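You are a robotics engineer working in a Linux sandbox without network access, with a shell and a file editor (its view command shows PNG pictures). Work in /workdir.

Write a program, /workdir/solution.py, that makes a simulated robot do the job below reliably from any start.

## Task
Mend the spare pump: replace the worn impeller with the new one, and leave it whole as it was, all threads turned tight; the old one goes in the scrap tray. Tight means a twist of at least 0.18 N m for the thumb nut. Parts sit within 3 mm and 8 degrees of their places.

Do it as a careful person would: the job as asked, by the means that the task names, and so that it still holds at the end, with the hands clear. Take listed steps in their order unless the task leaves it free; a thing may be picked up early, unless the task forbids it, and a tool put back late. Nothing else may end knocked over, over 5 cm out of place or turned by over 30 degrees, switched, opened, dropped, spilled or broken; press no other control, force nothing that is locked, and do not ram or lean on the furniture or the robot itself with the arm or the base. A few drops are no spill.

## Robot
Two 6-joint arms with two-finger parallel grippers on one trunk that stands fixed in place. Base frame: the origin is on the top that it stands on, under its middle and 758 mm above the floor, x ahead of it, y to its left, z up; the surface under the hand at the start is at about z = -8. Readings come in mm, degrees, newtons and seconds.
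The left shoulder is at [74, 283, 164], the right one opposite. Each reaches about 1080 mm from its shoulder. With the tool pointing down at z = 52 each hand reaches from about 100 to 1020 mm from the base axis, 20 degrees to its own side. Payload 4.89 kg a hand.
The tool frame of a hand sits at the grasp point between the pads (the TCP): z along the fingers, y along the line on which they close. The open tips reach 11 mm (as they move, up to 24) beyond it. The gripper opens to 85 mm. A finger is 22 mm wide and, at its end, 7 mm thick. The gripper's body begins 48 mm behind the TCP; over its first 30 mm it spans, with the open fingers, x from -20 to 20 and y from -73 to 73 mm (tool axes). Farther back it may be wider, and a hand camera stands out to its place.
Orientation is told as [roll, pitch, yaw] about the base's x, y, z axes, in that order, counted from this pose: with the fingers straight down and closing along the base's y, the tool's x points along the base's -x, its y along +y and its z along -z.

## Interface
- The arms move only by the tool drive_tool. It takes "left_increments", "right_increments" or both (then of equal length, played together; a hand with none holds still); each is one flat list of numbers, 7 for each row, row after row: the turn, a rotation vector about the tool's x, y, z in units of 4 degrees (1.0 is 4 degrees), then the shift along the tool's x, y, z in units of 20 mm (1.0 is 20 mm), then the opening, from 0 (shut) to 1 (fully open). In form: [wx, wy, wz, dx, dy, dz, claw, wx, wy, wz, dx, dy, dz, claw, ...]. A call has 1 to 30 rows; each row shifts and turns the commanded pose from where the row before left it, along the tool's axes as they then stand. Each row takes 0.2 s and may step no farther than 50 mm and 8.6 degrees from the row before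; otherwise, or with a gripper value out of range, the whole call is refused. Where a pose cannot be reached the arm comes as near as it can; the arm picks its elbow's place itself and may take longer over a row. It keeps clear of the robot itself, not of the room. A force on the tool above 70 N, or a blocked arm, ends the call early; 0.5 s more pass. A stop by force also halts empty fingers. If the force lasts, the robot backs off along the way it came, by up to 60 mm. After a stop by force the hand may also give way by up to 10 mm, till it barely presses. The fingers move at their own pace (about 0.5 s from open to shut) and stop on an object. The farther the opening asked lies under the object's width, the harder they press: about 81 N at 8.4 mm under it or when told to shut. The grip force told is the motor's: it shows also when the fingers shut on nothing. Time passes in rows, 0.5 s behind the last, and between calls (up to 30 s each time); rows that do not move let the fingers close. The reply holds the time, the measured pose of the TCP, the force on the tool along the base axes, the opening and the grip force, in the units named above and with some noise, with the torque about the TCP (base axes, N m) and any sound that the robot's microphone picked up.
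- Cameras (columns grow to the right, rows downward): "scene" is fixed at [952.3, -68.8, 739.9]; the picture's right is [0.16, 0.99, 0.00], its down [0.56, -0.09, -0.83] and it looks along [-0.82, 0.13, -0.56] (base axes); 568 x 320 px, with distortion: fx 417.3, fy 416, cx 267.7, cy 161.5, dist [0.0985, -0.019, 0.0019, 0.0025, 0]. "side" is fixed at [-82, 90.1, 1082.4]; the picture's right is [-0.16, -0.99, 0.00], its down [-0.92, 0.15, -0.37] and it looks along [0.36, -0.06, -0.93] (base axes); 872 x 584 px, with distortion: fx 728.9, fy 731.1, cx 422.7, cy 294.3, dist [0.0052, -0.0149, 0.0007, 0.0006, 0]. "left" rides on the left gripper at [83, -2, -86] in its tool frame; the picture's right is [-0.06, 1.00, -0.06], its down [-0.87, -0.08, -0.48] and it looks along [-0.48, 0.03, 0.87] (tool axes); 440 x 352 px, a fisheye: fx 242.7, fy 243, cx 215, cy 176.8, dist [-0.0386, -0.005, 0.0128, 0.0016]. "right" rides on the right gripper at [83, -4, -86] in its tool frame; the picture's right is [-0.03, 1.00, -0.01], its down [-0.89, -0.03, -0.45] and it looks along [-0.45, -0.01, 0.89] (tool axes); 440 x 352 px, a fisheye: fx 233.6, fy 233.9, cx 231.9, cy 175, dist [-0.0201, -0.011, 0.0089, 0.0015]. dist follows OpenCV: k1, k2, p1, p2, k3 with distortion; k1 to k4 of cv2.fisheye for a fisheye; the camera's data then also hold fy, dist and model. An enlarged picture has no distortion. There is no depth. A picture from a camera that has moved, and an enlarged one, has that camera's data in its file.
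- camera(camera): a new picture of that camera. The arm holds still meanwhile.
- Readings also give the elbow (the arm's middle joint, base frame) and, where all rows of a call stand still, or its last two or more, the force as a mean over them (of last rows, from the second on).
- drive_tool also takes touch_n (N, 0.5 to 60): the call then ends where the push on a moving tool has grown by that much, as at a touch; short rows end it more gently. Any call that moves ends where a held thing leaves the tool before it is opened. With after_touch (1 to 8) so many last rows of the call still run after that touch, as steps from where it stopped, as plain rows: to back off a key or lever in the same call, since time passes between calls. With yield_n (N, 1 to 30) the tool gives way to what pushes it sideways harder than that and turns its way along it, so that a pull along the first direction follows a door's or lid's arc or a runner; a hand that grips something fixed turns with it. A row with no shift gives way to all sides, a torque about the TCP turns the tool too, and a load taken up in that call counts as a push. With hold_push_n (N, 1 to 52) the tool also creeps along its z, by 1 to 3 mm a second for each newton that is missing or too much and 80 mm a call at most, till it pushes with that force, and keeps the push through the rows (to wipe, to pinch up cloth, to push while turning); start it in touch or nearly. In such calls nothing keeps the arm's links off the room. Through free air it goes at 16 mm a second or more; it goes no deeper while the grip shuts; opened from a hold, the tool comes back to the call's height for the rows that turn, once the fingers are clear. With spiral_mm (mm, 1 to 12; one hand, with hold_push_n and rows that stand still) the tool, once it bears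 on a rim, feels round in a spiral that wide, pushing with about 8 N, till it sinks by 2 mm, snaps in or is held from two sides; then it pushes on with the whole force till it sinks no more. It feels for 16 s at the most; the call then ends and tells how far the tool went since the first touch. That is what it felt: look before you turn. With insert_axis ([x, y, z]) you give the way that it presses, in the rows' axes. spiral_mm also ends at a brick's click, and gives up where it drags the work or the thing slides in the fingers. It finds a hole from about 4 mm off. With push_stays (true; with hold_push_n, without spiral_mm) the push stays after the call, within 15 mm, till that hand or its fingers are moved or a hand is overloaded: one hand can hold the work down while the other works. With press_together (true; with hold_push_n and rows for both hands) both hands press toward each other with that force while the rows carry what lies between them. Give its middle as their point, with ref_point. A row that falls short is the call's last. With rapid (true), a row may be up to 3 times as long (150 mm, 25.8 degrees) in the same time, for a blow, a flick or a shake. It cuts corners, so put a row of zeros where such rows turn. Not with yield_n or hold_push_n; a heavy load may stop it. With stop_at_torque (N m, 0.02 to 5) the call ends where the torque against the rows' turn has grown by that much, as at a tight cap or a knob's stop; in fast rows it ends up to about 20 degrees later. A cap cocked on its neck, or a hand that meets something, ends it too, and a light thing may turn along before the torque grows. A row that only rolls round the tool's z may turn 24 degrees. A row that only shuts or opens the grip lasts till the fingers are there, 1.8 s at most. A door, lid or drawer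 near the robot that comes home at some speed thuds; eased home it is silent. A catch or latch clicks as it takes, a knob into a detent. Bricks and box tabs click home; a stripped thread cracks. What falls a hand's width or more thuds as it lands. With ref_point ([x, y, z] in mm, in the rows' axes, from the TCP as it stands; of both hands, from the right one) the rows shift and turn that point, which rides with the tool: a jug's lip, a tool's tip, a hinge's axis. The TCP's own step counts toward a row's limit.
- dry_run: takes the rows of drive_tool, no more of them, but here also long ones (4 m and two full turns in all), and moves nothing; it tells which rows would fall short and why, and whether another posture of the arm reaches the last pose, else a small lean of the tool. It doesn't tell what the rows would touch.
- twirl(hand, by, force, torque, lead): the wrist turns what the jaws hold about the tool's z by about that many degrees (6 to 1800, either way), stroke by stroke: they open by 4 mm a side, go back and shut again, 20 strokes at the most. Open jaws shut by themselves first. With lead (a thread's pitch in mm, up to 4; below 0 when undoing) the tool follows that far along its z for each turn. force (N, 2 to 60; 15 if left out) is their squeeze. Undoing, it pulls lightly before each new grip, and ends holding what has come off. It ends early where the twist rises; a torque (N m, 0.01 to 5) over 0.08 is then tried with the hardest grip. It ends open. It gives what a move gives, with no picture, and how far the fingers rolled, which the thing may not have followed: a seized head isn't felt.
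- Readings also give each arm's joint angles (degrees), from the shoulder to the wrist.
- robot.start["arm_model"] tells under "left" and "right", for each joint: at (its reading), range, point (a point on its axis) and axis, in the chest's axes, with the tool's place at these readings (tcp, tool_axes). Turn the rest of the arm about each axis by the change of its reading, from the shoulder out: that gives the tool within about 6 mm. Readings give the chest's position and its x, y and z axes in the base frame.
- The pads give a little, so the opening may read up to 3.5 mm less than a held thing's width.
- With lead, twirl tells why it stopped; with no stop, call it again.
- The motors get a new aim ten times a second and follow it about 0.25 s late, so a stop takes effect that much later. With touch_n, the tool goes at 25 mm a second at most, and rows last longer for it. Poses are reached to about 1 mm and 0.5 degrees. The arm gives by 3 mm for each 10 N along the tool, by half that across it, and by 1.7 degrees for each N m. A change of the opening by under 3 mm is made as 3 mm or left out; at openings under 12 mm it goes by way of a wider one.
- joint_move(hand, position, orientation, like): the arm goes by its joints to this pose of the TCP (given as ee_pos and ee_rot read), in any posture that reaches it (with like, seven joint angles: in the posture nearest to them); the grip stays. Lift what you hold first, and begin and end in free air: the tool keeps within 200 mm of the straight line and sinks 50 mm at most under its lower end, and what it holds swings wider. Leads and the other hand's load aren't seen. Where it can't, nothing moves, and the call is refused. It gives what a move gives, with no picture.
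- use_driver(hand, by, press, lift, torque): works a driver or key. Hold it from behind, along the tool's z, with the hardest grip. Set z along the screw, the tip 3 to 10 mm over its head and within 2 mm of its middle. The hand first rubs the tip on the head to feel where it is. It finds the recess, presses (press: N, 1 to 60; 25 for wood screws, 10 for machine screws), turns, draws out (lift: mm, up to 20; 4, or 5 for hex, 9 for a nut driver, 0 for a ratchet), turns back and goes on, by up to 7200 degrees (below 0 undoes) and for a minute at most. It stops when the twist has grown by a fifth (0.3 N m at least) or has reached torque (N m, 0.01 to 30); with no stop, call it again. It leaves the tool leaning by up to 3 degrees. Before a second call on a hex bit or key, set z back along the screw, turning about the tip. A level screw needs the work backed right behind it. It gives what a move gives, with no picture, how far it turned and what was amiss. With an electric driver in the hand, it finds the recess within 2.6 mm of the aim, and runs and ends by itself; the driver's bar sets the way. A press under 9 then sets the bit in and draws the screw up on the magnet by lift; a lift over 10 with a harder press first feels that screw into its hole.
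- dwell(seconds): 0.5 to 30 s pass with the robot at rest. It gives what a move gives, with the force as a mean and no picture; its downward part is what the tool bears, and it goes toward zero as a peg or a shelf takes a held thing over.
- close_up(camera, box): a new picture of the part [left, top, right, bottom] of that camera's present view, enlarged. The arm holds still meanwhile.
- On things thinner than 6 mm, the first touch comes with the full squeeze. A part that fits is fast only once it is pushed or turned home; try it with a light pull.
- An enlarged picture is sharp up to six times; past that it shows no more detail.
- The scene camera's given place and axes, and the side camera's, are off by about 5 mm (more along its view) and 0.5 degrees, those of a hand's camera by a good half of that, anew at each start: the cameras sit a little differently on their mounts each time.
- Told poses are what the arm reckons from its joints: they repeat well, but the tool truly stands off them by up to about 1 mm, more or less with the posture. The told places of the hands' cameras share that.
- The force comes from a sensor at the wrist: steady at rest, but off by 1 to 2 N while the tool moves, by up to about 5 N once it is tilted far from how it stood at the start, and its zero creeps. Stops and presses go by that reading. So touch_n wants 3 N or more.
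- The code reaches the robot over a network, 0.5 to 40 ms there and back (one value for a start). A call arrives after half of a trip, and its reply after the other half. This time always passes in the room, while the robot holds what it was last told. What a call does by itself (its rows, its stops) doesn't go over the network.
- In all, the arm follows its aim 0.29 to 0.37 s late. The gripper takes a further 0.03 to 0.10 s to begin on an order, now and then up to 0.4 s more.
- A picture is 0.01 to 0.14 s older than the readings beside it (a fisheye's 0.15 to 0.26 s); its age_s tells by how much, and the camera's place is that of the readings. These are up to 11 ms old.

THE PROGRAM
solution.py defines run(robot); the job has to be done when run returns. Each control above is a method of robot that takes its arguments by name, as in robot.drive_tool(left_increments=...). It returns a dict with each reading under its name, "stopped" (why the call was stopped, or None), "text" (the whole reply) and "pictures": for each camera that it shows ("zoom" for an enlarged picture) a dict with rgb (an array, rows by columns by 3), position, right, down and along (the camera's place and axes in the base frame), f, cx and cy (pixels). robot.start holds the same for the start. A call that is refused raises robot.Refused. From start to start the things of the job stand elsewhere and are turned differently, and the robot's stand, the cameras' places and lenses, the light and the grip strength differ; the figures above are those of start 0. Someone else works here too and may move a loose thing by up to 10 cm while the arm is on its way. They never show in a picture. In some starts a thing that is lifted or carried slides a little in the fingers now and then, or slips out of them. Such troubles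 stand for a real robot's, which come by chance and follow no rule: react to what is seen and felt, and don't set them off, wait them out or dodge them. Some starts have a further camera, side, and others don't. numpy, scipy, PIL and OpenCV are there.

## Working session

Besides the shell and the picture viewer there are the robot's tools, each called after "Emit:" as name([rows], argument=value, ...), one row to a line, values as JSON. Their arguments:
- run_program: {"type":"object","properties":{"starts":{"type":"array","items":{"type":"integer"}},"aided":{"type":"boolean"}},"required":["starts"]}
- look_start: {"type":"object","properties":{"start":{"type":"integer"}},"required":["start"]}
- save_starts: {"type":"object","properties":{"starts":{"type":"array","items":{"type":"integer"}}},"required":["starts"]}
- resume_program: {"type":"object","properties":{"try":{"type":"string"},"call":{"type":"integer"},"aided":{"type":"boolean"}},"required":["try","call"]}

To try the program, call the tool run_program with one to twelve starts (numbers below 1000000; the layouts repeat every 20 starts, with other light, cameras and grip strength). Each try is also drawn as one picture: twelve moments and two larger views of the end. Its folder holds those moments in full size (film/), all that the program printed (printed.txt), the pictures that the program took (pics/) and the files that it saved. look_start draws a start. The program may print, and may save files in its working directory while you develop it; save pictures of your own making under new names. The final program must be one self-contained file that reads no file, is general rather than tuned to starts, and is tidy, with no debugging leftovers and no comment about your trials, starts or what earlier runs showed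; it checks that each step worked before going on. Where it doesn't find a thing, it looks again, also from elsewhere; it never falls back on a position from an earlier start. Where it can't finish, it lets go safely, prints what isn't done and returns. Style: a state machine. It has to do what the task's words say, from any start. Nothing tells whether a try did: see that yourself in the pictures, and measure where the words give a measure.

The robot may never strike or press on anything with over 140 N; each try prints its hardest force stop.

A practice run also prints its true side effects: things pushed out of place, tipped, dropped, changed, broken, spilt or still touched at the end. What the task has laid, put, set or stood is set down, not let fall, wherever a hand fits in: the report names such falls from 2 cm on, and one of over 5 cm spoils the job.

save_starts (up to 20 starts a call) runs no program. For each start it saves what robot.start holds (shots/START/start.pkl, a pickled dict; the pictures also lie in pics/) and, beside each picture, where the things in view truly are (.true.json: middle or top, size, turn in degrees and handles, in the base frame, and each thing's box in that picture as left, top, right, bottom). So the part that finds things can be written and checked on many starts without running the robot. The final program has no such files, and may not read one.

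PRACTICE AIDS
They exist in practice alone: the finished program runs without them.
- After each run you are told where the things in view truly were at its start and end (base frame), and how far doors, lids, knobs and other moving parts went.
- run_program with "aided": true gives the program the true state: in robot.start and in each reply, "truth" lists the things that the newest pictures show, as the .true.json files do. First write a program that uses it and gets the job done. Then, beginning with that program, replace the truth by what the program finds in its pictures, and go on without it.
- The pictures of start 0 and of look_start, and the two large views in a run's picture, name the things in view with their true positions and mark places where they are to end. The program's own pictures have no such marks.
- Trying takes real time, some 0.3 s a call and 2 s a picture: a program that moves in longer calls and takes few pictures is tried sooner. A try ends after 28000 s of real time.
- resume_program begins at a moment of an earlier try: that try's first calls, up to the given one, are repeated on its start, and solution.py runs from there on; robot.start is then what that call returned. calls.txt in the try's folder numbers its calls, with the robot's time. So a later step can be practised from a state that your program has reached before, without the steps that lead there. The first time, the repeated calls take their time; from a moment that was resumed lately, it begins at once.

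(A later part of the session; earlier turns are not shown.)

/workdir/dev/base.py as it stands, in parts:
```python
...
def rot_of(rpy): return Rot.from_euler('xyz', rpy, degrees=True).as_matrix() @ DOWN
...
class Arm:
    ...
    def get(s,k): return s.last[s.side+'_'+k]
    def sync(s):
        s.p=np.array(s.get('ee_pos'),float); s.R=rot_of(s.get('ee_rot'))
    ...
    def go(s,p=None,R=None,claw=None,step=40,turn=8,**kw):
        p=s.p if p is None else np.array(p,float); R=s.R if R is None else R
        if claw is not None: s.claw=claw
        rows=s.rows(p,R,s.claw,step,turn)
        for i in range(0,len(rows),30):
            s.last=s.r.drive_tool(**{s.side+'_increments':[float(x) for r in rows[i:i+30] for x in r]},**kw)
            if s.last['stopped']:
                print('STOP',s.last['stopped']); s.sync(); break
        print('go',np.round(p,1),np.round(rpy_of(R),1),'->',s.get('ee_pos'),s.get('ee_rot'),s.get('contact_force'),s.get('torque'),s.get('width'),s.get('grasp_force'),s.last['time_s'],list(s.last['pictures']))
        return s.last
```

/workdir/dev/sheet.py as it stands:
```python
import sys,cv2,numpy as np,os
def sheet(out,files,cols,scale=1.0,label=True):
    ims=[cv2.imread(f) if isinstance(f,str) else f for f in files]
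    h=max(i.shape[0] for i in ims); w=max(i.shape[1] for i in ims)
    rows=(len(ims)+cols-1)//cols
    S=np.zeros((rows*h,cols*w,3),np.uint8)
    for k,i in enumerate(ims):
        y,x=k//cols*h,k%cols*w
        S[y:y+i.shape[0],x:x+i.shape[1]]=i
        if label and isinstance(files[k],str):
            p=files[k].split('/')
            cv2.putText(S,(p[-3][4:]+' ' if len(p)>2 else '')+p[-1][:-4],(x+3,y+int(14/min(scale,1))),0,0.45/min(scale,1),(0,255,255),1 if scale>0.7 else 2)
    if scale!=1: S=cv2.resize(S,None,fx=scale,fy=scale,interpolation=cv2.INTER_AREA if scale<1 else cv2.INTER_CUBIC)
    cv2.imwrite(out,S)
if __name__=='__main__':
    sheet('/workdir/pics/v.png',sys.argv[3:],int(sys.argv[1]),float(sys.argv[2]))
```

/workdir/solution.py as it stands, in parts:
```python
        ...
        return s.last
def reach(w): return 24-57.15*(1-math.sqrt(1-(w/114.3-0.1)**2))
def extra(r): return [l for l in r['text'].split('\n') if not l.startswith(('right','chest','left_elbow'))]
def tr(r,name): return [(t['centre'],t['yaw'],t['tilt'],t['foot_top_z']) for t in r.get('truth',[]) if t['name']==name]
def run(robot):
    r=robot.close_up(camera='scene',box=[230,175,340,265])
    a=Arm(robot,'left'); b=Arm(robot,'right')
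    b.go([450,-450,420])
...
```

View /workdir/pics/v.png

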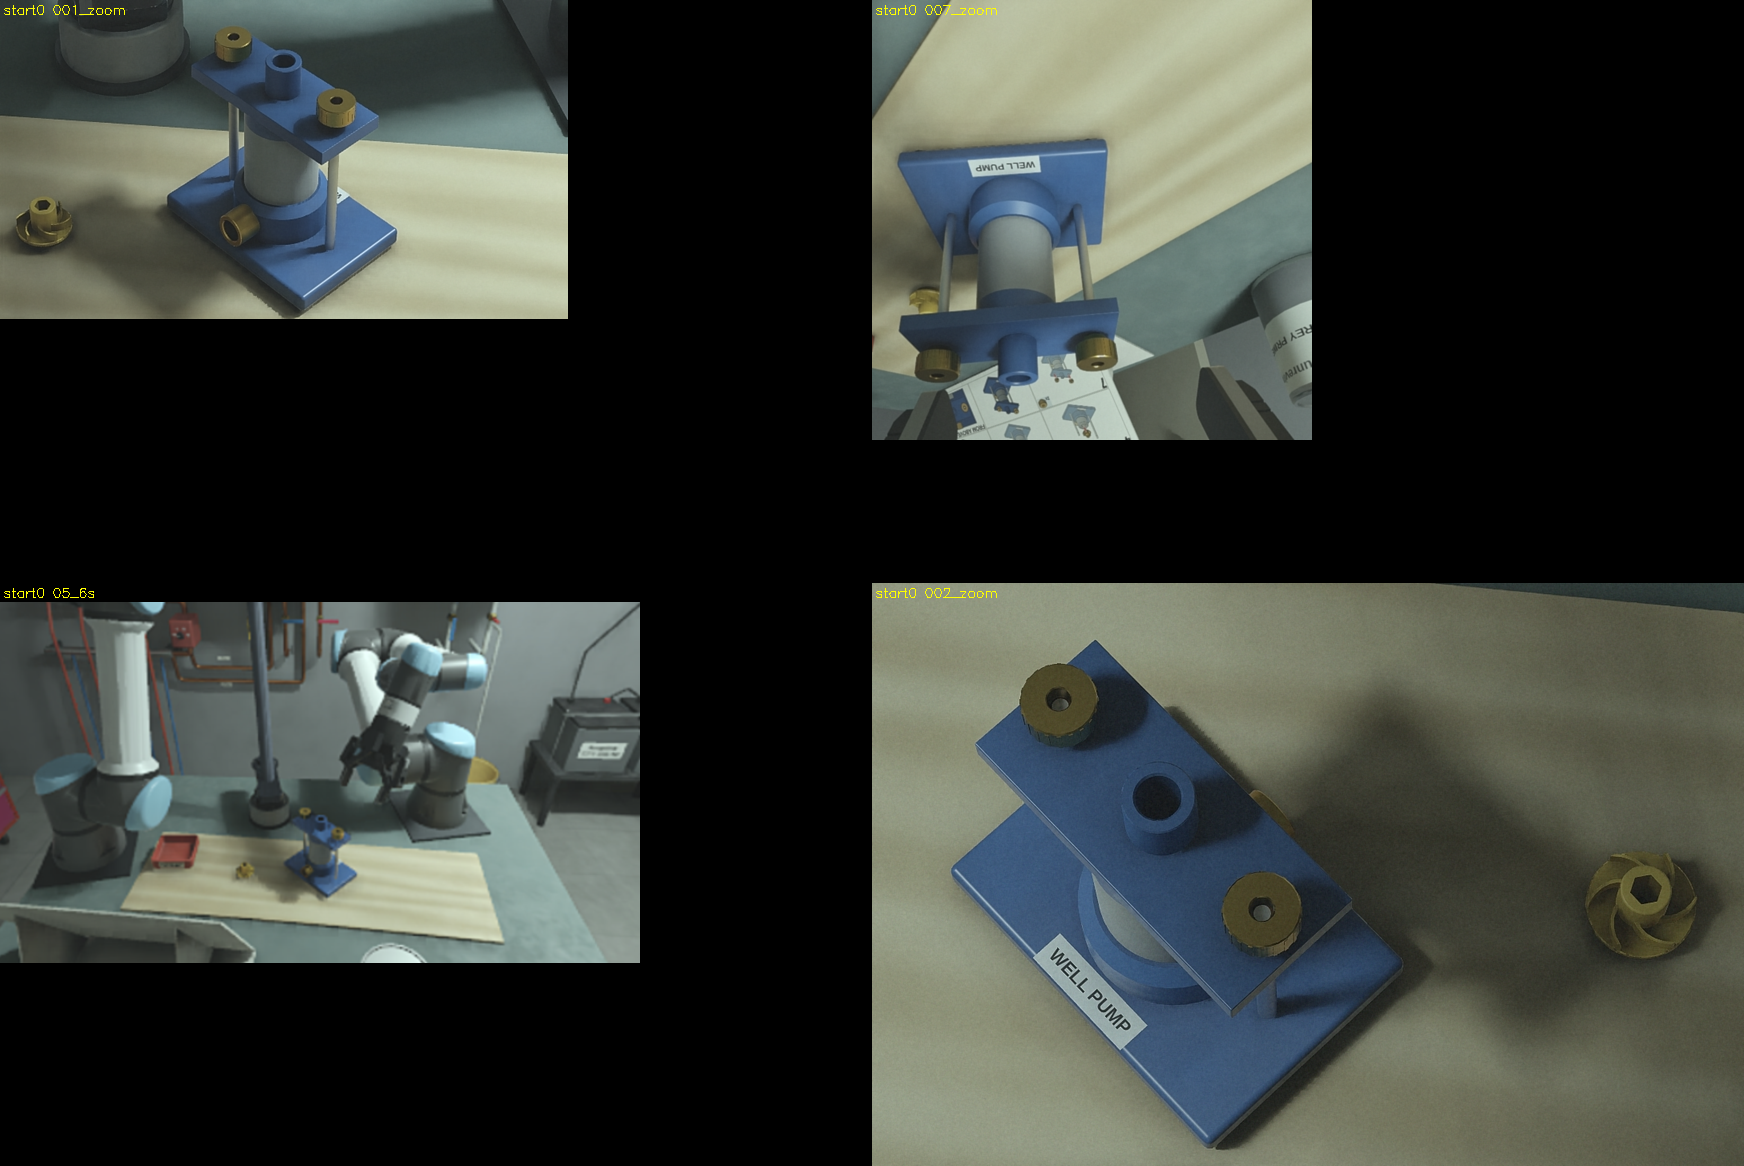

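```bash
cd /workdir; python3 - <<'E'
s=open('dev/base.py').read()
s=s.replace("""        print('go',""","""        if np.linalg.norm(s.p-s.get('ee_pos'))>4: print('SHORT',s.last['text'].split('\\n')[-1]); s.sync()
        print('go',""").replace(",list(s.last['pictures']))",")")
s+='''
def reach(w): return 24-57.15*(1-math.sqrt(1-(w/114.3-0.1)**2))
def extra(r): return [l for l in r['text'].split('\\n') if not l.startswith(('right','chest','left_elbow'))]
def tr(r,name): return [(t['centre'],t['yaw'],t['tilt'],t['foot_top_z']) for t in r.get('truth',[]) if name in t['name']]
'''
open('dev/base.py','w').write(s)
E
cat > dev/e2.py <<'E'
def run(robot):
    a=Arm(robot,'left'); b=Arm(robot,'right')
    b.go([450,-450,420])
    a.go([300,160,300],rot_of([0,0,-56]))
    for k,(x,y,top) in enumerate([(265,112,143),(187,60,141)]):
        a.go([x,y,top+45],rot_of([0,0,-56]),claw=40/85)
        a.go([x,y,top-10+23.6],step=10)
        r=robot.close_up(camera='left',box=[130,170,300,340]); print(tr(r,'thumb nut'))
        for i in range(3):
            a.last=robot.twirl(hand='left',by=-1800,lead=-1.5,force=25); print(extra(a.last), a.last['stopped'])
            r=robot.close_up(camera='left',box=[130,170,300,340]); print(tr(r,'thumb nut'),tr(r,'spare pump foot'))
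            if a.get('grasp_force')>3: break
        a.sync(); a.claw=max(0,(a.get('width')-3)/85)
        a.go(a.p+[0,0,30],step=5,touch_n=10); print(extra(a.last))
        r=robot.close_up(camera='left',box=[130,170,300,340]); print(tr(r,'thumb nut'))
        r=robot.close_up(camera='scene',box=[230,155,340,245])
        a.go([330-60*k,230,200],rot_of([0,0,-90]))
        a.go([330-60*k,230,45])
        a.go([330-60*k,230,20],touch_n=4,step=3); print(extra(a.last))
        a.go(claw=40/85)
        a.go([330-60*k,230,200])
E
cat dev/base.py dev/e2.py > solution.py
```

```text
(no output)
```

Emit:
run_program(starts=[0], aided=true)

```text
start 0: the program ran to its end; ended at 188 s after 32 calls; force stops 0; side effects: none; picture: runs/004_start0/film.png
truly, at the start (base frame, mm): spare pump foot middle [226.0, 86.0, 68.0], turned -146.0 degrees; impeller middle [204.0, -75.0, 13.0], turned 151.0 degrees; stage bowl middle [226.0, 86.0, 62.0], turned -146.0 degrees; stage bowl middle [226.0, 86.0, 91.0], turned -146.0 degrees; pump head middle [226.0, 86.0, 125.0], turned -146.0 degrees; thumb nut middle [265.0, 112.0, 135.0], turned 136.0 degrees; thumb nut middle [187.0, 60.0, 133.0], turned -44.0 degrees; scrap top [119.0, -225.0, 4.0], turned 80.0 degrees; spare pump leaflet middle [429.0, -286.0, 118.0], turned -107.0 degrees; grey primer tin middle [577.0, 124.0, 63.0], turned -66.0 degrees
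truly, at the end (base frame, mm): spare pump foot middle [226.0, 86.0, 68.0], turned -146.0 degrees; impeller middle [204.0, -76.0, 13.0], turned 151.0 degrees; stage bowl middle [226.0, 86.0, 62.0], turned -146.0 degrees; stage bowl middle [226.0, 86.0, 91.0], turned -146.0 degrees; pump head middle [226.0, 86.0, 125.0], turned -146.0 degrees; thumb nut middle [330.0, 229.0, 8.0], turned -20.0 degrees; thumb nut middle [187.0, 60.0, 133.0], turned -44.0 degrees; scrap top [119.0, -225.0, 4.0], turned 80.0 degrees; pump parts board middle [240.0, 60.0, -4.0], turned -106.0 degrees; grey primer tin middle [577.0, 124.0, 63.0], turned -66.0 degrees; spare pump leaflet middle [429.0, -286.0, 118.0], turned -107.0 degrees
 160.8]', 'left_contact_force: [-0.5, -0.1, 0.4]', 'left_mean force: [-0.34, -0.16, 0.31]', 'left_torque: [0.01, -0.08, 0.02]', 'left_width: 0.0', 'left_grasp_force: 64.2', 'left_joint angles: [14.6, -25.0, 0.0, 131.3, 106.7, 89.4, 175.5]', 'fingers rolled: 0.0', 'strokes: 0', 'stopped: the jaws are shut, and hold nothing'] the jaws are shut, and hold nothing
[([330.0, 229.0, 8.0], -20.0, 0, [0.0, 17.0]), ([187.0, 60.0, 133.0], -44.0, 0, [124.0, 141.0])] [([226.0, 86.0, 68.0], -146.0, 0, [0.0, 136.0])]
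go [313.7 212.2 227.4] [  0.6   0.4 160.8] -> [313.5, 212.4, 227.7] [0.6, 0.4, 160.8] [0.0, -0.1, 0.2] [0.01, 0.0, 0.0] 0.0 64.2 180.3
['time_s: 180.3', 'left_ee_pos: [313.5, 212.4, 227.7]', 'left_ee_rot: [0.6, 0.4, 160.8]', 'left_contact_force: [0.0, -0.1, 0.2]', 'left_torque: [0.01, 0.0, 0.0]', 'left_width: 0.0', 'left_grasp_force: 64.2', 'left_joint angles: [14.6, -26.3, 0.0, 127.5, 101.5, 89.4, 175.5]', "left joints allow a turn about the tool's z of: [350.0, 0.0]"]
[([330.0, 229.0, 8.0], -20.0, 0, [0.0, 17.0]), ([187.0, 60.0, 133.0], -44.0, 0, [124.0, 141.0])]
SHORT chest axes: [[1.0, 0.0, 0.0], [0.0, 1.0, 0.0], [0.0, 0.0, 1.0]]
go [270. 230. 200.] [  0.   0. -90.] -> [313.8, 213.4, 227.3] [0.6, 0.4, 160.8] [-0.4, -0.4, 0.1] [0.05, -0.06, 0.01] 0.0 63.7 181.1
go [270. 230.  45.] [  0.6   0.4 160.8] -> [269.6, 229.1, 45.5] [0.6, 0.3, 160.8] [-0.7, -0.7, 0.7] [0.11, -0.11, 0.02] 0.0 64.3 182.7
STOP stopped in row 9 (left hand): the force on the tool changed by as much as was asked; the commanded pose now lies on the row's line, as far along as the tool got
go [270. 230.  20.] [  0.6   0.4 160.8] -> [269.7, 229.2, 23.6] [0.6, 0.4, 160.8] [-0.1, -0.6, 1.6] [0.06, -0.07, 0.03] 0.0 63.1 185.3
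['time_s: 185.3', 'left_ee_pos: [269.7, 229.2, 23.6]', 'left_ee_rot: [0.6, 0.4, 160.8]', 'left_contact_force: [-0.1, -0.6, 1.6]', 'left_torque: [0.06, -0.07, 0.03]', 'left_width: 0.0', 'left_grasp_force: 63.1', 'left_joint angles: [13.5, -11.7, 0.0, 155.2, 143.7, 89.4, 174.3]', "left joints allow a turn about the tool's z of: [350.0, 0.0]", "stopped in row 9 (left hand): the force on the tool changed by as much as was asked; the commanded pose now lies on the row's line, as far along as the tool got"]
go [269.7 229.2  23.6] [  0.6   0.4 160.8] -> [269.7, 229.2, 23.6] [0.6, 0.4, 160.8] [-0.6, -0.5, 0.6] [0.07, -0.09, 0.03] 40.0 0.1 186.2
go [270. 230. 200.] [  0.6   0.4 160.8] -> [270.2, 230.2, 199.9] [0.6, 0.5, 160.8] [-0.5, -0.2, 0.2] [0.03, -0.07, 0.01] 40.0 0.1 187.8
```

```bash
cd /workdir; D=$(ls -d runs/* | tail -1); cat $D/printed.txt | sed "s/'//g; s/left_//g"; python3 dev/sheet.py 4 0.8 $D/pics/*zoom.png
```

```text
go [ 450. -450.  420.] [ 0.1  0.  -0.1] -> [448.9, -449.9, 419.8] [0.3, -0.1, -0.1] [0.2, 1.0, 0.3] [-0.16, 0.04, -0.01] 85.1 0.1 2.4
go [300. 160. 300.] [  0.   0. -56.] -> [299.5, 160.3, 299.9] [0.1, 0.0, -56.2] [-0.2, -0.4, 0.1] [0.06, -0.03, 0.0] 85.1 0.0 4.6
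go [265. 112. 188.] [  0.   0. -56.] -> [264.7, 111.7, 188.1] [0.1, 0.0, -56.2] [-0.4, 0.0, 0.3] [0.01, -0.06, 0.0] 40.0 0.1 6.0
go [265.  112.  156.6] [  0.   0. -56.] -> [264.9, 111.6, 156.5] [0.0, -0.1, -56.2] [-0.3, -0.3, 0.4] [0.03, -0.06, 0.01] 40.0 0.0 7.4
[([265.0, 112.0, 135.0], 136.0, 0, [126.0, 143.0]), ([187.0, 60.0, 133.0], -44.0, 0, [124.0, 141.0])]
[time_s: 71.2, ee_pos: [264.6, 112.8, 159.8], ee_rot: [-0.2, -0.6, 113.4], contact_force: [-0.3, -0.6, 0.3], mean force: [-0.3, -0.58, 0.32], torque: [0.06, -0.05, 0.0], width: 35.2, grasp_force: 0.1, joint angles: [35.4, -14.3, 0.0, 130.6, 115.8, 90.5, 148.7], fingers rolled: -890.0, strokes: 6] None
[([265.0, 113.0, 138.0], -53.0, 0, [129.0, 146.0]), ([187.0, 60.0, 133.0], -44.0, 0, [124.0, 141.0])] [([226.0, 86.0, 68.0], -146.0, 0, [0.0, 136.0])]
[time_s: 132.9, ee_pos: [265.1, 112.4, 162.8], ee_rot: [0.2, 0.3, 113.9], contact_force: [-0.5, 0.0, 0.3], mean force: [-0.38, -0.06, 0.05], torque: [-0.02, -0.08, 0.0], width: 35.2, grasp_force: 0.0, joint angles: [34.8, -15.0, 0.0, 130.7, 115.8, 89.6, 148.6], fingers rolled: -720.0, strokes: 5] None
[([265.0, 112.0, 140.0], -52.0, 0, [132.0, 149.0]), ([187.0, 60.0, 133.0], -44.0, 0, [124.0, 141.0])] [([226.0, 86.0, 68.0], -146.0, 0, [0.0, 136.0])]
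[time_s: 164.3, ee_pos: [265.2, 112.9, 169.4], ee_rot: [0.0, 0.3, 113.7], contact_force: [-0.2, -0.4, -0.2], torque: [0.05, -0.03, 0.01], width: 23.7, grasp_force: 80.9, joint angles: [34.9, -15.5, 0.0, 130.0, 114.7, 89.9, 148.5], fingers rolled: -360.0, strokes: 3, stopped: it has come off its thread and is still held] it has come off its thread and is still held
[([265.0, 112.0, 147.0], -52.0, 1, [138.0, 156.0]), ([187.0, 60.0, 133.0], -44.0, 0, [124.0, 141.0])] [([226.0, 86.0, 68.0], -146.0, 0, [0.0, 136.0])]
go [265.2 112.9 199.4] [ -0.    0.3 113.7] -> [264.5, 113.0, 199.9] [0.0, 0.3, 113.7] [-0.3, -0.4, -0.3] [0.06, -0.05, 0.01] 23.7 21.3 166.2
[time_s: 166.2, ee_pos: [264.5, 113.0, 199.9], ee_rot: [0.0, 0.3, 113.7], contact_force: [-0.3, -0.4, -0.3], torque: [0.06, -0.05, 0.01], width: 23.7, grasp_force: 21.3, joint angles: [34.9, -17.5, 0.0, 126.6, 109.3, 89.9, 148.6], "left joints allow a turn about the tools z of: [320.0, -20.0]"]
[([265.0, 112.0, 177.0], -52.0, 1, [169.0, 186.0]), ([187.0, 60.0, 133.0], -44.0, 0, [124.0, 141.0])]
SHORT chest axes: [[1.0, 0.0, 0.0], [0.0, 1.0, 0.0], [0.0, 0.0, 1.0]]
go [330. 230. 200.] [  0.   0. -90.] -> [278.4, 138.1, 199.4] [0.2, 0.3, 145.2] [-0.5, -0.3, -0.3] [0.03, -0.08, 0.02] 23.7 21.1 167.8
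go [330. 230.  45.] [  0.2   0.3 145.2] -> [329.3, 230.7, 45.4] [0.2, 0.3, 145.1] [-0.7, -0.3, 0.2] [0.02, -0.11, 0.02] 23.7 20.8 169.4
STOP stopped in row 7 (left hand): the force on the tool changed by as much as was asked; the commanded pose now lies on the rows line, as far along as the tool got
go [330. 230.  20.] [  0.2   0.3 145.2] -> [329.8, 230.1, 30.8] [0.2, 0.3, 145.2] [-0.3, -0.4, 0.2] [0.06, -0.04, 0.02] 23.7 21.0 171.4
[time_s: 171.4, ee_pos: [329.8, 230.1, 30.8], ee_rot: [0.2, 0.3, 145.2], contact_force: [-0.3, -0.4, 0.2], torque: [0.06, -0.04, 0.02], width: 23.7, grasp_force: 21.0, joint angles: [11.0, -4.4, 0.0, 148.0, 143.7, 89.7, 156.1], "left joints allow a turn about the tools z of: [330.0, -10.0]", "stopped in row 7 (left hand): the force on the tool changed by as much as was asked; the commanded pose now lies on the rows line, as far along as the tool got"]
go [329.8 230.1  30.8] [  0.2   0.3 145.2] -> [329.9, 230.1, 30.7] [0.2, 0.3, 145.2] [-0.6, -0.3, 0.5] [0.04, -0.1, 0.02] 40.0 0.0 172.4
go [330. 230. 200.] [  0.2   0.3 145.2] -> [329.7, 230.2, 199.9] [0.2, 0.3, 145.2] [0.1, -0.5, -0.1] [0.05, -0.01, 0.0] 40.0 0.1 174.0
SHORT chest axes: [[1.0, 0.0, 0.0], [0.0, 1.0, 0.0], [0.0, 0.0, 1.0]]
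go [187.  60. 186.] [  0.   0. -56.] -> [316.0, 214.2, 198.5] [0.6, 0.4, 160.9] [-0.2, -0.3, 0.7] [0.04, -0.03, 0.01] 40.0 0.0 175.2
SHORT chest axes: [[1.0, 0.0, 0.0], [0.0, 1.0, 0.0], [0.0, 0.0, 1.0]]
go [187.   60.  154.6] [  0.6   0.4 160.9] -> [313.7, 212.2, 197.5] [0.6, 0.4, 160.8] [-0.5, -0.1, 0.3] [0.0, -0.08, 0.01] 40.0 0.0 176.0
[([330.0, 229.0, 8.0], -20.0, 0, [0.0, 17.0]), ([187.0, 60.0, 133.0], -44.0, 0, [124.0, 141.0])]
[time_s: 178.4, ee_pos: [313.7, 212.2, 197.4], ee_rot: [0.6, 0.4, 160.8], contact_force: [-0.5, -0.1, 0.4], mean force: [-0.34, -0.16, 0.31], torque: [0.01, -0.08, 0.02], width: 0.0, grasp_force: 64.2, joint angles: [14.6, -25.0, 0.0, 131.3, 106.7, 89.4, 175.5], fingers rolled: 0.0, strokes: 0, stopped: the jaws are shut, and hold nothing] the jaws are shut, and hold nothing
[([330.0, 229.0, 8.0], -20.0, 0, [0.0, 17.0]), ([187.0, 60.0, 133.0], -44.0, 0, [124.0, 141.0])] [([226.0, 86.0, 68.0], -146.0, 0, [0.0, 136.0])]
go [313.7 212.2 227.4] [  0.6   0.4 160.8] -> [313.5, 212.4, 227.7] [0.6, 0.4, 160.8] [0.0, -0.1, 0.2] [0.01, 0.0, 0.0] 0.0 64.2 180.3
[time_s: 180.3, ee_pos: [313.5, 212.4, 227.7], ee_rot: [0.6, 0.4, 160.8], contact_force: [0.0, -0.1, 0.2], torque: [0.01, 0.0, 0.0], width: 0.0, grasp_force: 64.2, joint angles: [14.6, -26.3, 0.0, 127.5, 101.5, 89.4, 175.5], "left joints allow a turn about the tools z of: [350.0, 0.0]"]
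[([330.0, 229.0, 8.0], -20.0, 0, [0.0, 17.0]), ([187.0, 60.0, 133.0], -44.0, 0, [124.0, 141.0])]
SHORT chest axes: [[1.0, 0.0, 0.0], [0.0, 1.0, 0.0], [0.0, 0.0, 1.0]]
go [270. 230. 200.] [  0.   0. -90.] -> [313.8, 213.4, 227.3] [0.6, 0.4, 160.8] [-0.4, -0.4, 0.1] [0.05, -0.06, 0.01] 0.0 63.7 181.1
go [270. 230.  45.] [  0.6   0.4 160.8] -> [269.6, 229.1, 45.5] [0.6, 0.3, 160.8] [-0.7, -0.7, 0.7] [0.11, -0.11, 0.02] 0.0 64.3 182.7
STOP stopped in row 9 (left hand): the force on the tool changed by as much as was asked; the commanded pose now lies on the rows line, as far along as the tool got
go [270. 230.  20.] [  0.6   0.4 160.8] -> [269.7, 229.2, 23.6] [0.6, 0.4, 160.8] [-0.1, -0.6, 1.6] [0.06, -0.07, 0.03] 0.0 63.1 185.3
[time_s: 185.3, ee_pos: [269.7, 229.2, 23.6], ee_rot: [0.6, 0.4, 160.8], contact_force: [-0.1, -0.6, 1.6], torque: [0.06, -0.07, 0.03], width: 0.0, grasp_force: 63.1, joint angles: [13.5, -11.7, 0.0, 155.2, 143.7, 89.4, 174.3], "left joints allow a turn about the tools z of: [350.0, 0.0]", "stopped in row 9 (left hand): the force on the tool changed by as much as was asked; the commanded pose now lies on the rows line, as far along as the tool got"]
go [269.7 229.2  23.6] [  0.6   0.4 160.8] -> [269.7, 229.2, 23.6] [0.6, 0.4, 160.8] [-0.6, -0.5, 0.6] [0.07, -0.09, 0.03] 40.0 0.1 186.2
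go [270. 230. 200.] [  0.6   0.4 160.8] -> [270.2, 230.2, 199.9] [0.6, 0.5, 160.8] [-0.5, -0.2, 0.2] [0.03, -0.07, 0.01] 40.0 0.1 187.8
```

View /workdir/pics/v.png

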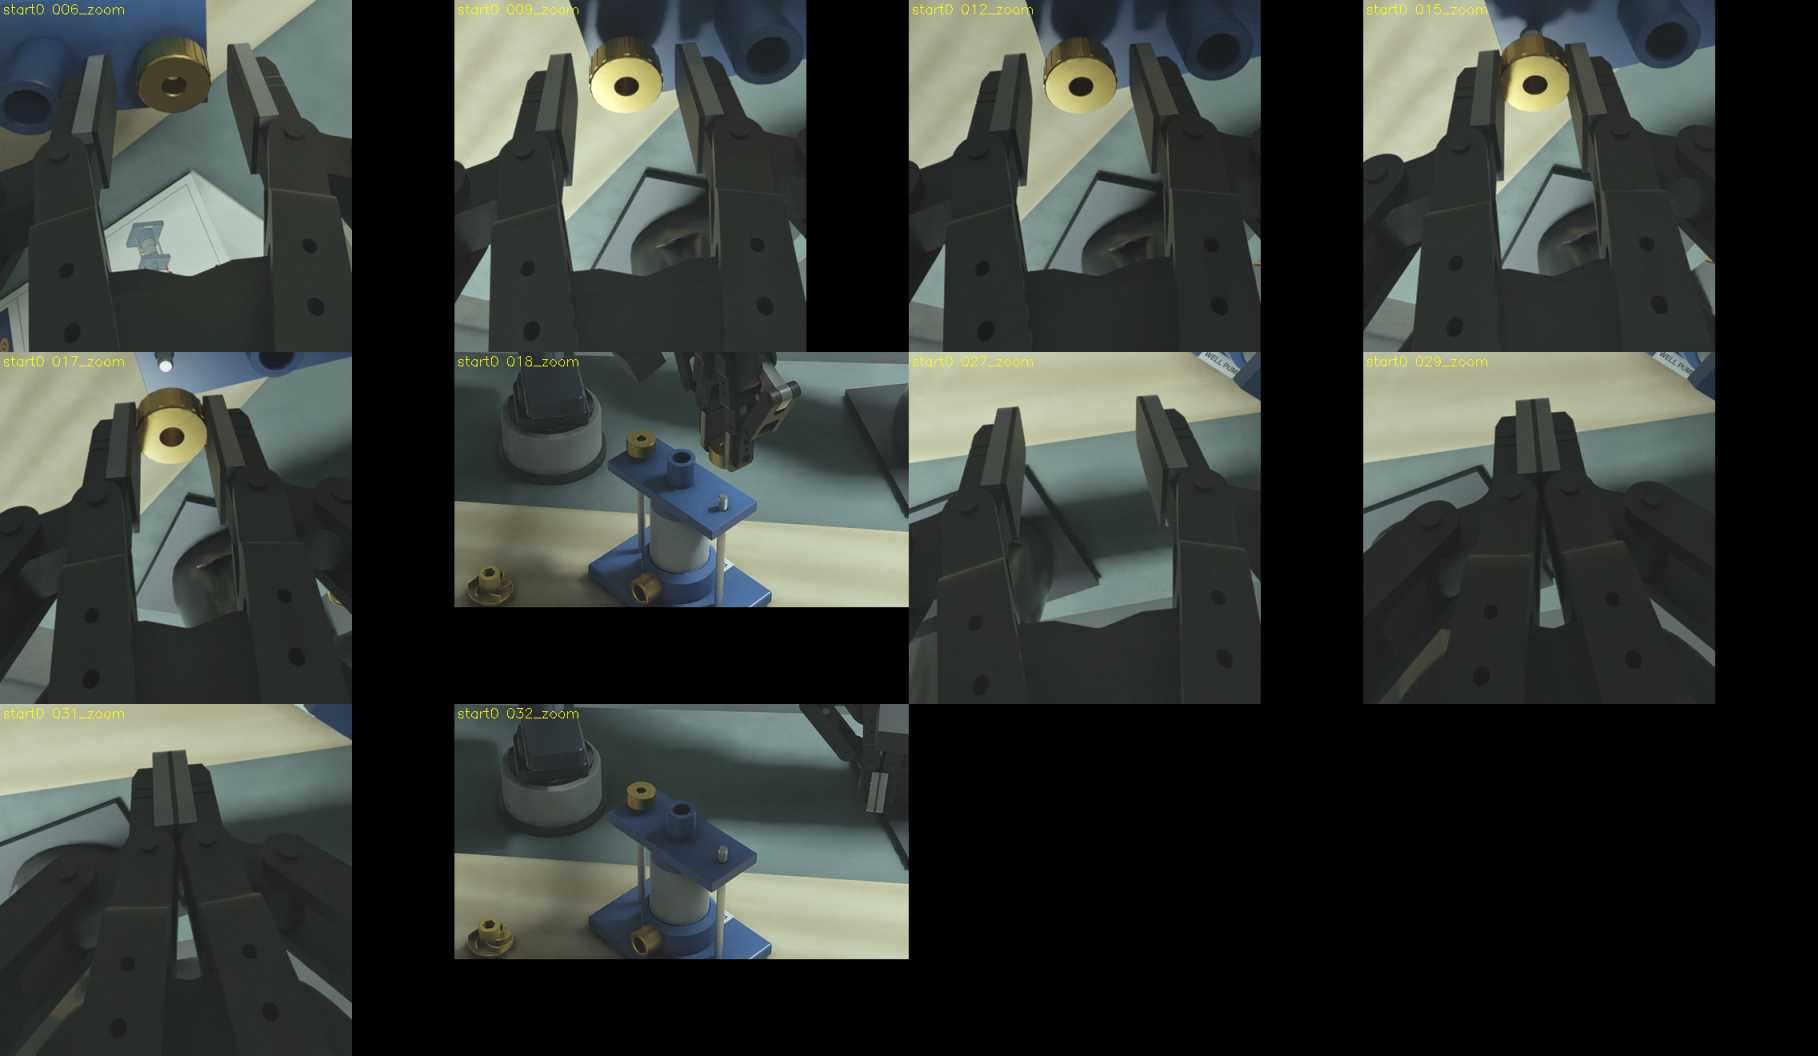

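```bash
cd /workdir; cat > dev/base.py <<'E'
import math, pickle, time
import numpy as np, cv2
from scipy.spatial.transform import Rotation as Rot
DOWN = np.diag([-1.0, 1.0, -1.0])
T0=time.time()
def rot_of(rpy): return Rot.from_euler('xyz', rpy, degrees=True).as_matrix() @ DOWN
def wrap(a,per=360): return (a+per/2)%per-per/2
def reach(w): return 24-57.15*(1-math.sqrt(1-(w/114.3-0.1)**2))
def tr(r,name): return [(t['name'],t['centre'],t['yaw'],t['tilt'],t['foot_top_z']) for t in r.get('truth',[]) if name in t['name']]
def project(pic,P):
    q=(np.asarray(P,float)-pic['position'])@np.array([pic['right'],pic['down'],pic['along']]).T
    xy=q[...,:2]/q[...,2:]
    if pic.get('model')=='fisheye':
        r=np.linalg.norm(xy,axis=-1,keepdims=True)+1e-12; t=np.arctan(r); k=pic['dist']
        xy=xy*t*(1+k[0]*t**2+k[1]*t**4+k[2]*t**6+k[3]*t**8)/r
    return xy*[pic['f'],pic.get('fy',pic['f'])]+[pic['cx'],pic['cy']]
class Arm:
    def __init__(s, robot, side):
        s.r=robot; s.side=side; s.last=robot.start; s.sign=1 if side=='left' else -1
        s.sync(); s.w=s.get('width') if s.get('grasp_force')<3 else s.get('width')-3
        s.lens=None
    def get(s,k): return s.last[s.side+'_'+k]
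    def meas(s):
        j=s.get('joint angles'); g=s.sign*(j[6]-j[0]); rpy=np.array(s.get('ee_rot'),float); rpy[2]=g+wrap(rpy[2]-g)
        return np.array(s.get('ee_pos'),float),rpy
    def sync(s): s.p,s.rpy=s.meas()
    def mid_yaw(s,p):
        dx,dy=p[0]-60,s.sign*p[1]-420
        return s.sign*math.degrees(math.atan2(dy,dx)+math.asin(min(1,133.3/math.hypot(dx,dy))))
    def rows(s,p=None,yaw=None,w=None,step=40,turn=8,tilt=(0,0),n=1):
        p=s.p if p is None else np.array(p,float); rpy=np.array([*tilt,s.rpy[2] if yaw is None else yaw],float)
        if w is not None: s.w=w
        n=max(n,math.ceil(np.linalg.norm(p-s.p)/step),math.ceil(np.linalg.norm(rpy-s.rpy)/turn))
        d=(p-s.p)/n; dr=(rpy-s.rpy)/n; out=[]
        for i in range(n):
            R=rot_of(s.rpy); s.rpy=s.rpy+dr; s.p=s.p+d
            out.append([*(Rot.from_matrix(R.T@rot_of(s.rpy)).as_rotvec(degrees=True)/4),*(R.T@d/20),min(1,max(0,s.w/85))])
        return out
    def send(s,rows,tag='',**kw):
        for i in range(0,len(rows),30):
            s.last=s.r.drive_tool(**{s.side+'_increments':[round(float(x),6) for r in rows[i:i+30] for x in r]},**kw)
            if s.last['stopped']: break
        s.log(tag)
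        if s.last['stopped']: print('   STOP',s.last['stopped'][:150]); s.sync()
        elif np.linalg.norm(s.p-s.get('ee_pos'))>9: print('   SHORT'); s.sync()
        return s.last
    def log(s,tag=''):
        p,rpy=s.meas()
        print(tag,np.round(s.p,1),round(s.rpy[2],1),'err',np.round(p-s.p,1),np.round(rpy-s.rpy,1),'F',s.last.get(s.side+'_mean force',s.get('contact_force')),'T',s.get('torque'),'w',s.get('width'),s.get('grasp_force'),'t',s.last['time_s'],round(time.time()-T0))
    def go(s,p=None,yaw=None,w=None,step=40,turn=8,tilt=(0,0),n=1,still=0,tag='go',**kw):
        rows=s.rows(p,yaw,w,step,turn,tilt,n)
        if still: rows+=s.rows(tilt=tilt,n=still)
        return s.send(rows,tag,**kw)
    def zoom(s,P,rad):
        if s.lens is None:
            r=s.r.camera(camera=s.side); pic=r['pictures'][s.side]; R=rot_of(r[s.side+'_ee_rot'])
            s.lens=dict(pic,position=R.T@(pic['position']-r[s.side+'_ee_pos']),**{k:R.T@pic[k] for k in('right','down','along')})
        p,rpy=s.meas(); q=rot_of(rpy).T@(np.array(P,float)-p)
        u,v=project(s.lens,q); h=rad*s.lens['f']/np.linalg.norm(q-s.lens['position'])
        return s.r.close_up(camera=s.side,box=[max(0,int(u-h)),max(0,int(v-h)),min(440,int(u+h)),min(352,int(v+h))])
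E
cat > dev/e3.py <<'E'
def run(robot):
    a=Arm(robot,'left'); b=Arm(robot,'right')
    b.go([450,-450,420])
    for k,(x,y,top) in enumerate([(187,60,141),(265,112,143)]):
        m=a.mid_yaw([x,y]); lo,hi=m-168,m+168
        a.go([x,y,top+50],lo,w=34,turn=24,rapid=True)
        a.go([x,y,top-10+23.6],step=10)
        a.go(n=3)
        a.go(w=20,still=3)
        if k==0:
            p=a.p.copy()
            for dz in (1,2,3,4,5,0): a.go(p+[0,0,dz],still=3,tag='pull')
        for i in range(10):
            a.go(w=14 if i==0 else 20,tag='grip')
            a.go(yaw=hi,turn=24,still=3,tag='turn')
            p=a.p+[0,0,1.2]
            a.go(p+[0,0,1.5],still=3,tag='test')
            r=robot.camera(camera='left'); print(tr(r,'thumb nut'),tr(r,'foot'))
            if a.last['left_mean force'][2]>-1.5 and i>3: break
            a.send(a.rows(p)+a.rows(w=32)+a.rows(yaw=lo,turn=24),'back')
        a.go(a.p+[0,0,20],step=5,touch_n=6)
        a.go([330-60*k,230,200],-90,turn=24,rapid=True)
        a.go([330-60*k,230,45])
        a.go([330-60*k,230,20],touch_n=4,step=3)
        a.go(w=40)
        a.go([330-60*k,230,200])
E
cat dev/base.py dev/e3.py > solution.py
```

```text
(no output)
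```

Emit:
run_program(starts=[0], aided=true)

```text
start 0: the program ran to its end; ended at 173 s after 90 calls; force stops 0; side effects: none; picture: runs/005_start0/film.png
truly, at the start (base frame, mm): spare pump foot middle [226.0, 86.0, 68.0], turned -146.0 degrees; impeller middle [204.0, -75.0, 13.0], turned 151.0 degrees; stage bowl middle [226.0, 86.0, 62.0], turned -146.0 degrees; stage bowl middle [226.0, 86.0, 91.0], turned -146.0 degrees; pump head middle [226.0, 86.0, 125.0], turned -146.0 degrees; thumb nut middle [265.0, 112.0, 135.0], turned 136.0 degrees; thumb nut middle [187.0, 60.0, 133.0], turned -44.0 degrees; scrap top [119.0, -225.0, 4.0], turned 80.0 degrees; spare pump leaflet middle [429.0, -286.0, 118.0], turned -107.0 degrees; grey primer tin middle [577.0, 124.0, 63.0], turned -66.0 degrees
truly, at the end (base frame, mm): spare pump foot middle [226.0, 86.0, 68.0], turned -146.0 degrees; impeller middle [204.0, -76.0, 13.0], turned 151.0 degrees; stage bowl middle [226.0, 86.0, 62.0], turned -146.0 degrees; stage bowl middle [226.0, 86.0, 90.0], turned -146.0 degrees; pump head middle [226.0, 86.0, 125.0], turned -146.0 degrees; thumb nut middle [269.0, 230.0, 8.0], turned 130.0 degrees; thumb nut middle [330.0, 229.0, 8.0], turned -61.0 degrees; scrap top [119.0, -225.0, 4.0], turned 80.0 degrees; pump parts board middle [240.0, 60.0, -4.0], turned -106.0 degrees; grey primer tin middle [577.0, 124.0, 63.0], turned -66.0 degrees; spare pump leaflet middle [429.0, -286.0, 118.0], turned -107.0 degrees
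0.0, 229.0, 8.0], -61.0, 0, [0.0, 17.0])] [('spare pump foot', [226.0, 86.0, 68.0], -146.0, 0, [0.0, 136.0])]
back [265.  112.  161.4] -203.2 err [0.2 0.2 0. ] [-0.1  0.   0. ] F [-0.6, -0.3, 0.8] T [0.03, -0.1, 0.01] w 32.3 0.0 t 146.2 363
grip [265.  112.  161.4] -203.2 err [0.2 0.2 0.1] [-0.1  0.   0. ] F [-0.45, -0.07, 1.04] T [0.02, -0.11, 0.01] w 24.0 31.0 t 147.2 366
turn [265.  112.  161.4] 132.8 err [0.3 0.3 1.2] [0.  0.  0.3] F [-1.24, 0.11, 3.15] T [0.09, -0.12, -0.02] w 24.0 30.8 t 151.2 382
test [265.  112.  164.1] 132.8 err [ 0.3  0.3 -1.5] [0.  0.  0.1] F [-0.3, -0.8, -2.48] T [0.07, -0.09, 0.02] w 24.0 31.3 t 152.6 387
[('thumb nut', [265.0, 112.0, 141.0], 16.0, 0, [132.0, 149.0]), ('thumb nut', [330.0, 229.0, 8.0], -61.0, 0, [0.0, 17.0])] [('spare pump foot', [226.0, 86.0, 68.0], -146.0, 0, [0.0, 136.0])]
back [265.  112.  162.6] -203.2 err [0.4 0.7 0. ] [ 0.2 -0.2 -0.3] F [-0.3, -0.1, 0.2] T [0.0, -0.05, 0.02] w 32.3 0.1 t 156.4 390
grip [265.  112.  162.6] -203.2 err [0.4 0.6 0.1] [ 0.2 -0.2  0.1] F [-0.43, -0.39, 0.43] T [0.0, -0.08, 0.0] w 24.0 23.9 t 157.4 393
turn [265.  112.  162.6] 132.8 err [0.3 0.7 0.3] [ 0.1  0.1 -0.2] F [-0.11, -0.52, 0.69] T [0.12, -0.04, 0.02] w 24.0 24.9 t 161.4 408
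test [265.  112.  165.3] 132.8 err [ 0.1  0.7 -0.6] [ 0.1  0.1 -0.3] F [-0.66, -0.67, -0.27] T [0.1, -0.13, 0.02] w 24.0 25.8 t 162.8 413
[('thumb nut', [265.0, 113.0, 143.0], -8.0, 0, [134.0, 151.0]), ('thumb nut', [330.0, 229.0, 8.0], -61.0, 0, [0.0, 17.0])] [('spare pump foot', [226.0, 86.0, 68.0], -146.0, 0, [0.0, 136.0])]
go [265.  112.  185.3] 132.8 err [ 0.2  0.7 -0.1] [ 0.1  0.1 -0.3] F [-0.2, -0.6, -0.5] T [0.08, -0.05, 0.01] w 24.0 24.5 t 164.2 415
go [270. 230. 200.] -90.0 err [0.5 0.6 0.3] [-0.3  0.   0.1] F [-0.4, -0.6, -0.1] T [0.09, -0.08, 0.02] w 24.0 23.9 t 166.8 418
go [270. 230.  45.] -90.0 err [-0.6  0.6  0.3] [-0.2  0.   0.2] F [-0.3, -0.2, 0.2] T [0.01, -0.05, 0.01] w 24.0 24.9 t 168.2 419
go [270. 230.  20.] -90.0 err [-0.8  0.5 10.3] [-0.3  0.   0.2] F [-0.5, -0.6, 1.2] T [0.07, -0.04, 0.01] w 24.0 24.2 t 170.2 422
   STOP stopped in row 7 (left hand): the force on the tool changed by as much as was asked; the commanded pose now lies on the row's line, as far along as th
go [269.2 230.5  30.3] -89.8 err [0.3 0.  0. ] [ 0.2 -0.1  0. ] F [-0.6, -0.3, 0.9] T [0.03, -0.08, 0.02] w 40.0 0.0 t 171.6 424
go [270. 230. 200.] -89.8 err [-0.1  0.5 -0.1] [ 0.3 -0.1  0. ] F [-0.4, -0.7, 0.2] T [0.1, -0.06, 0.0] w 40.0 0.0 t 173.2 424
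```

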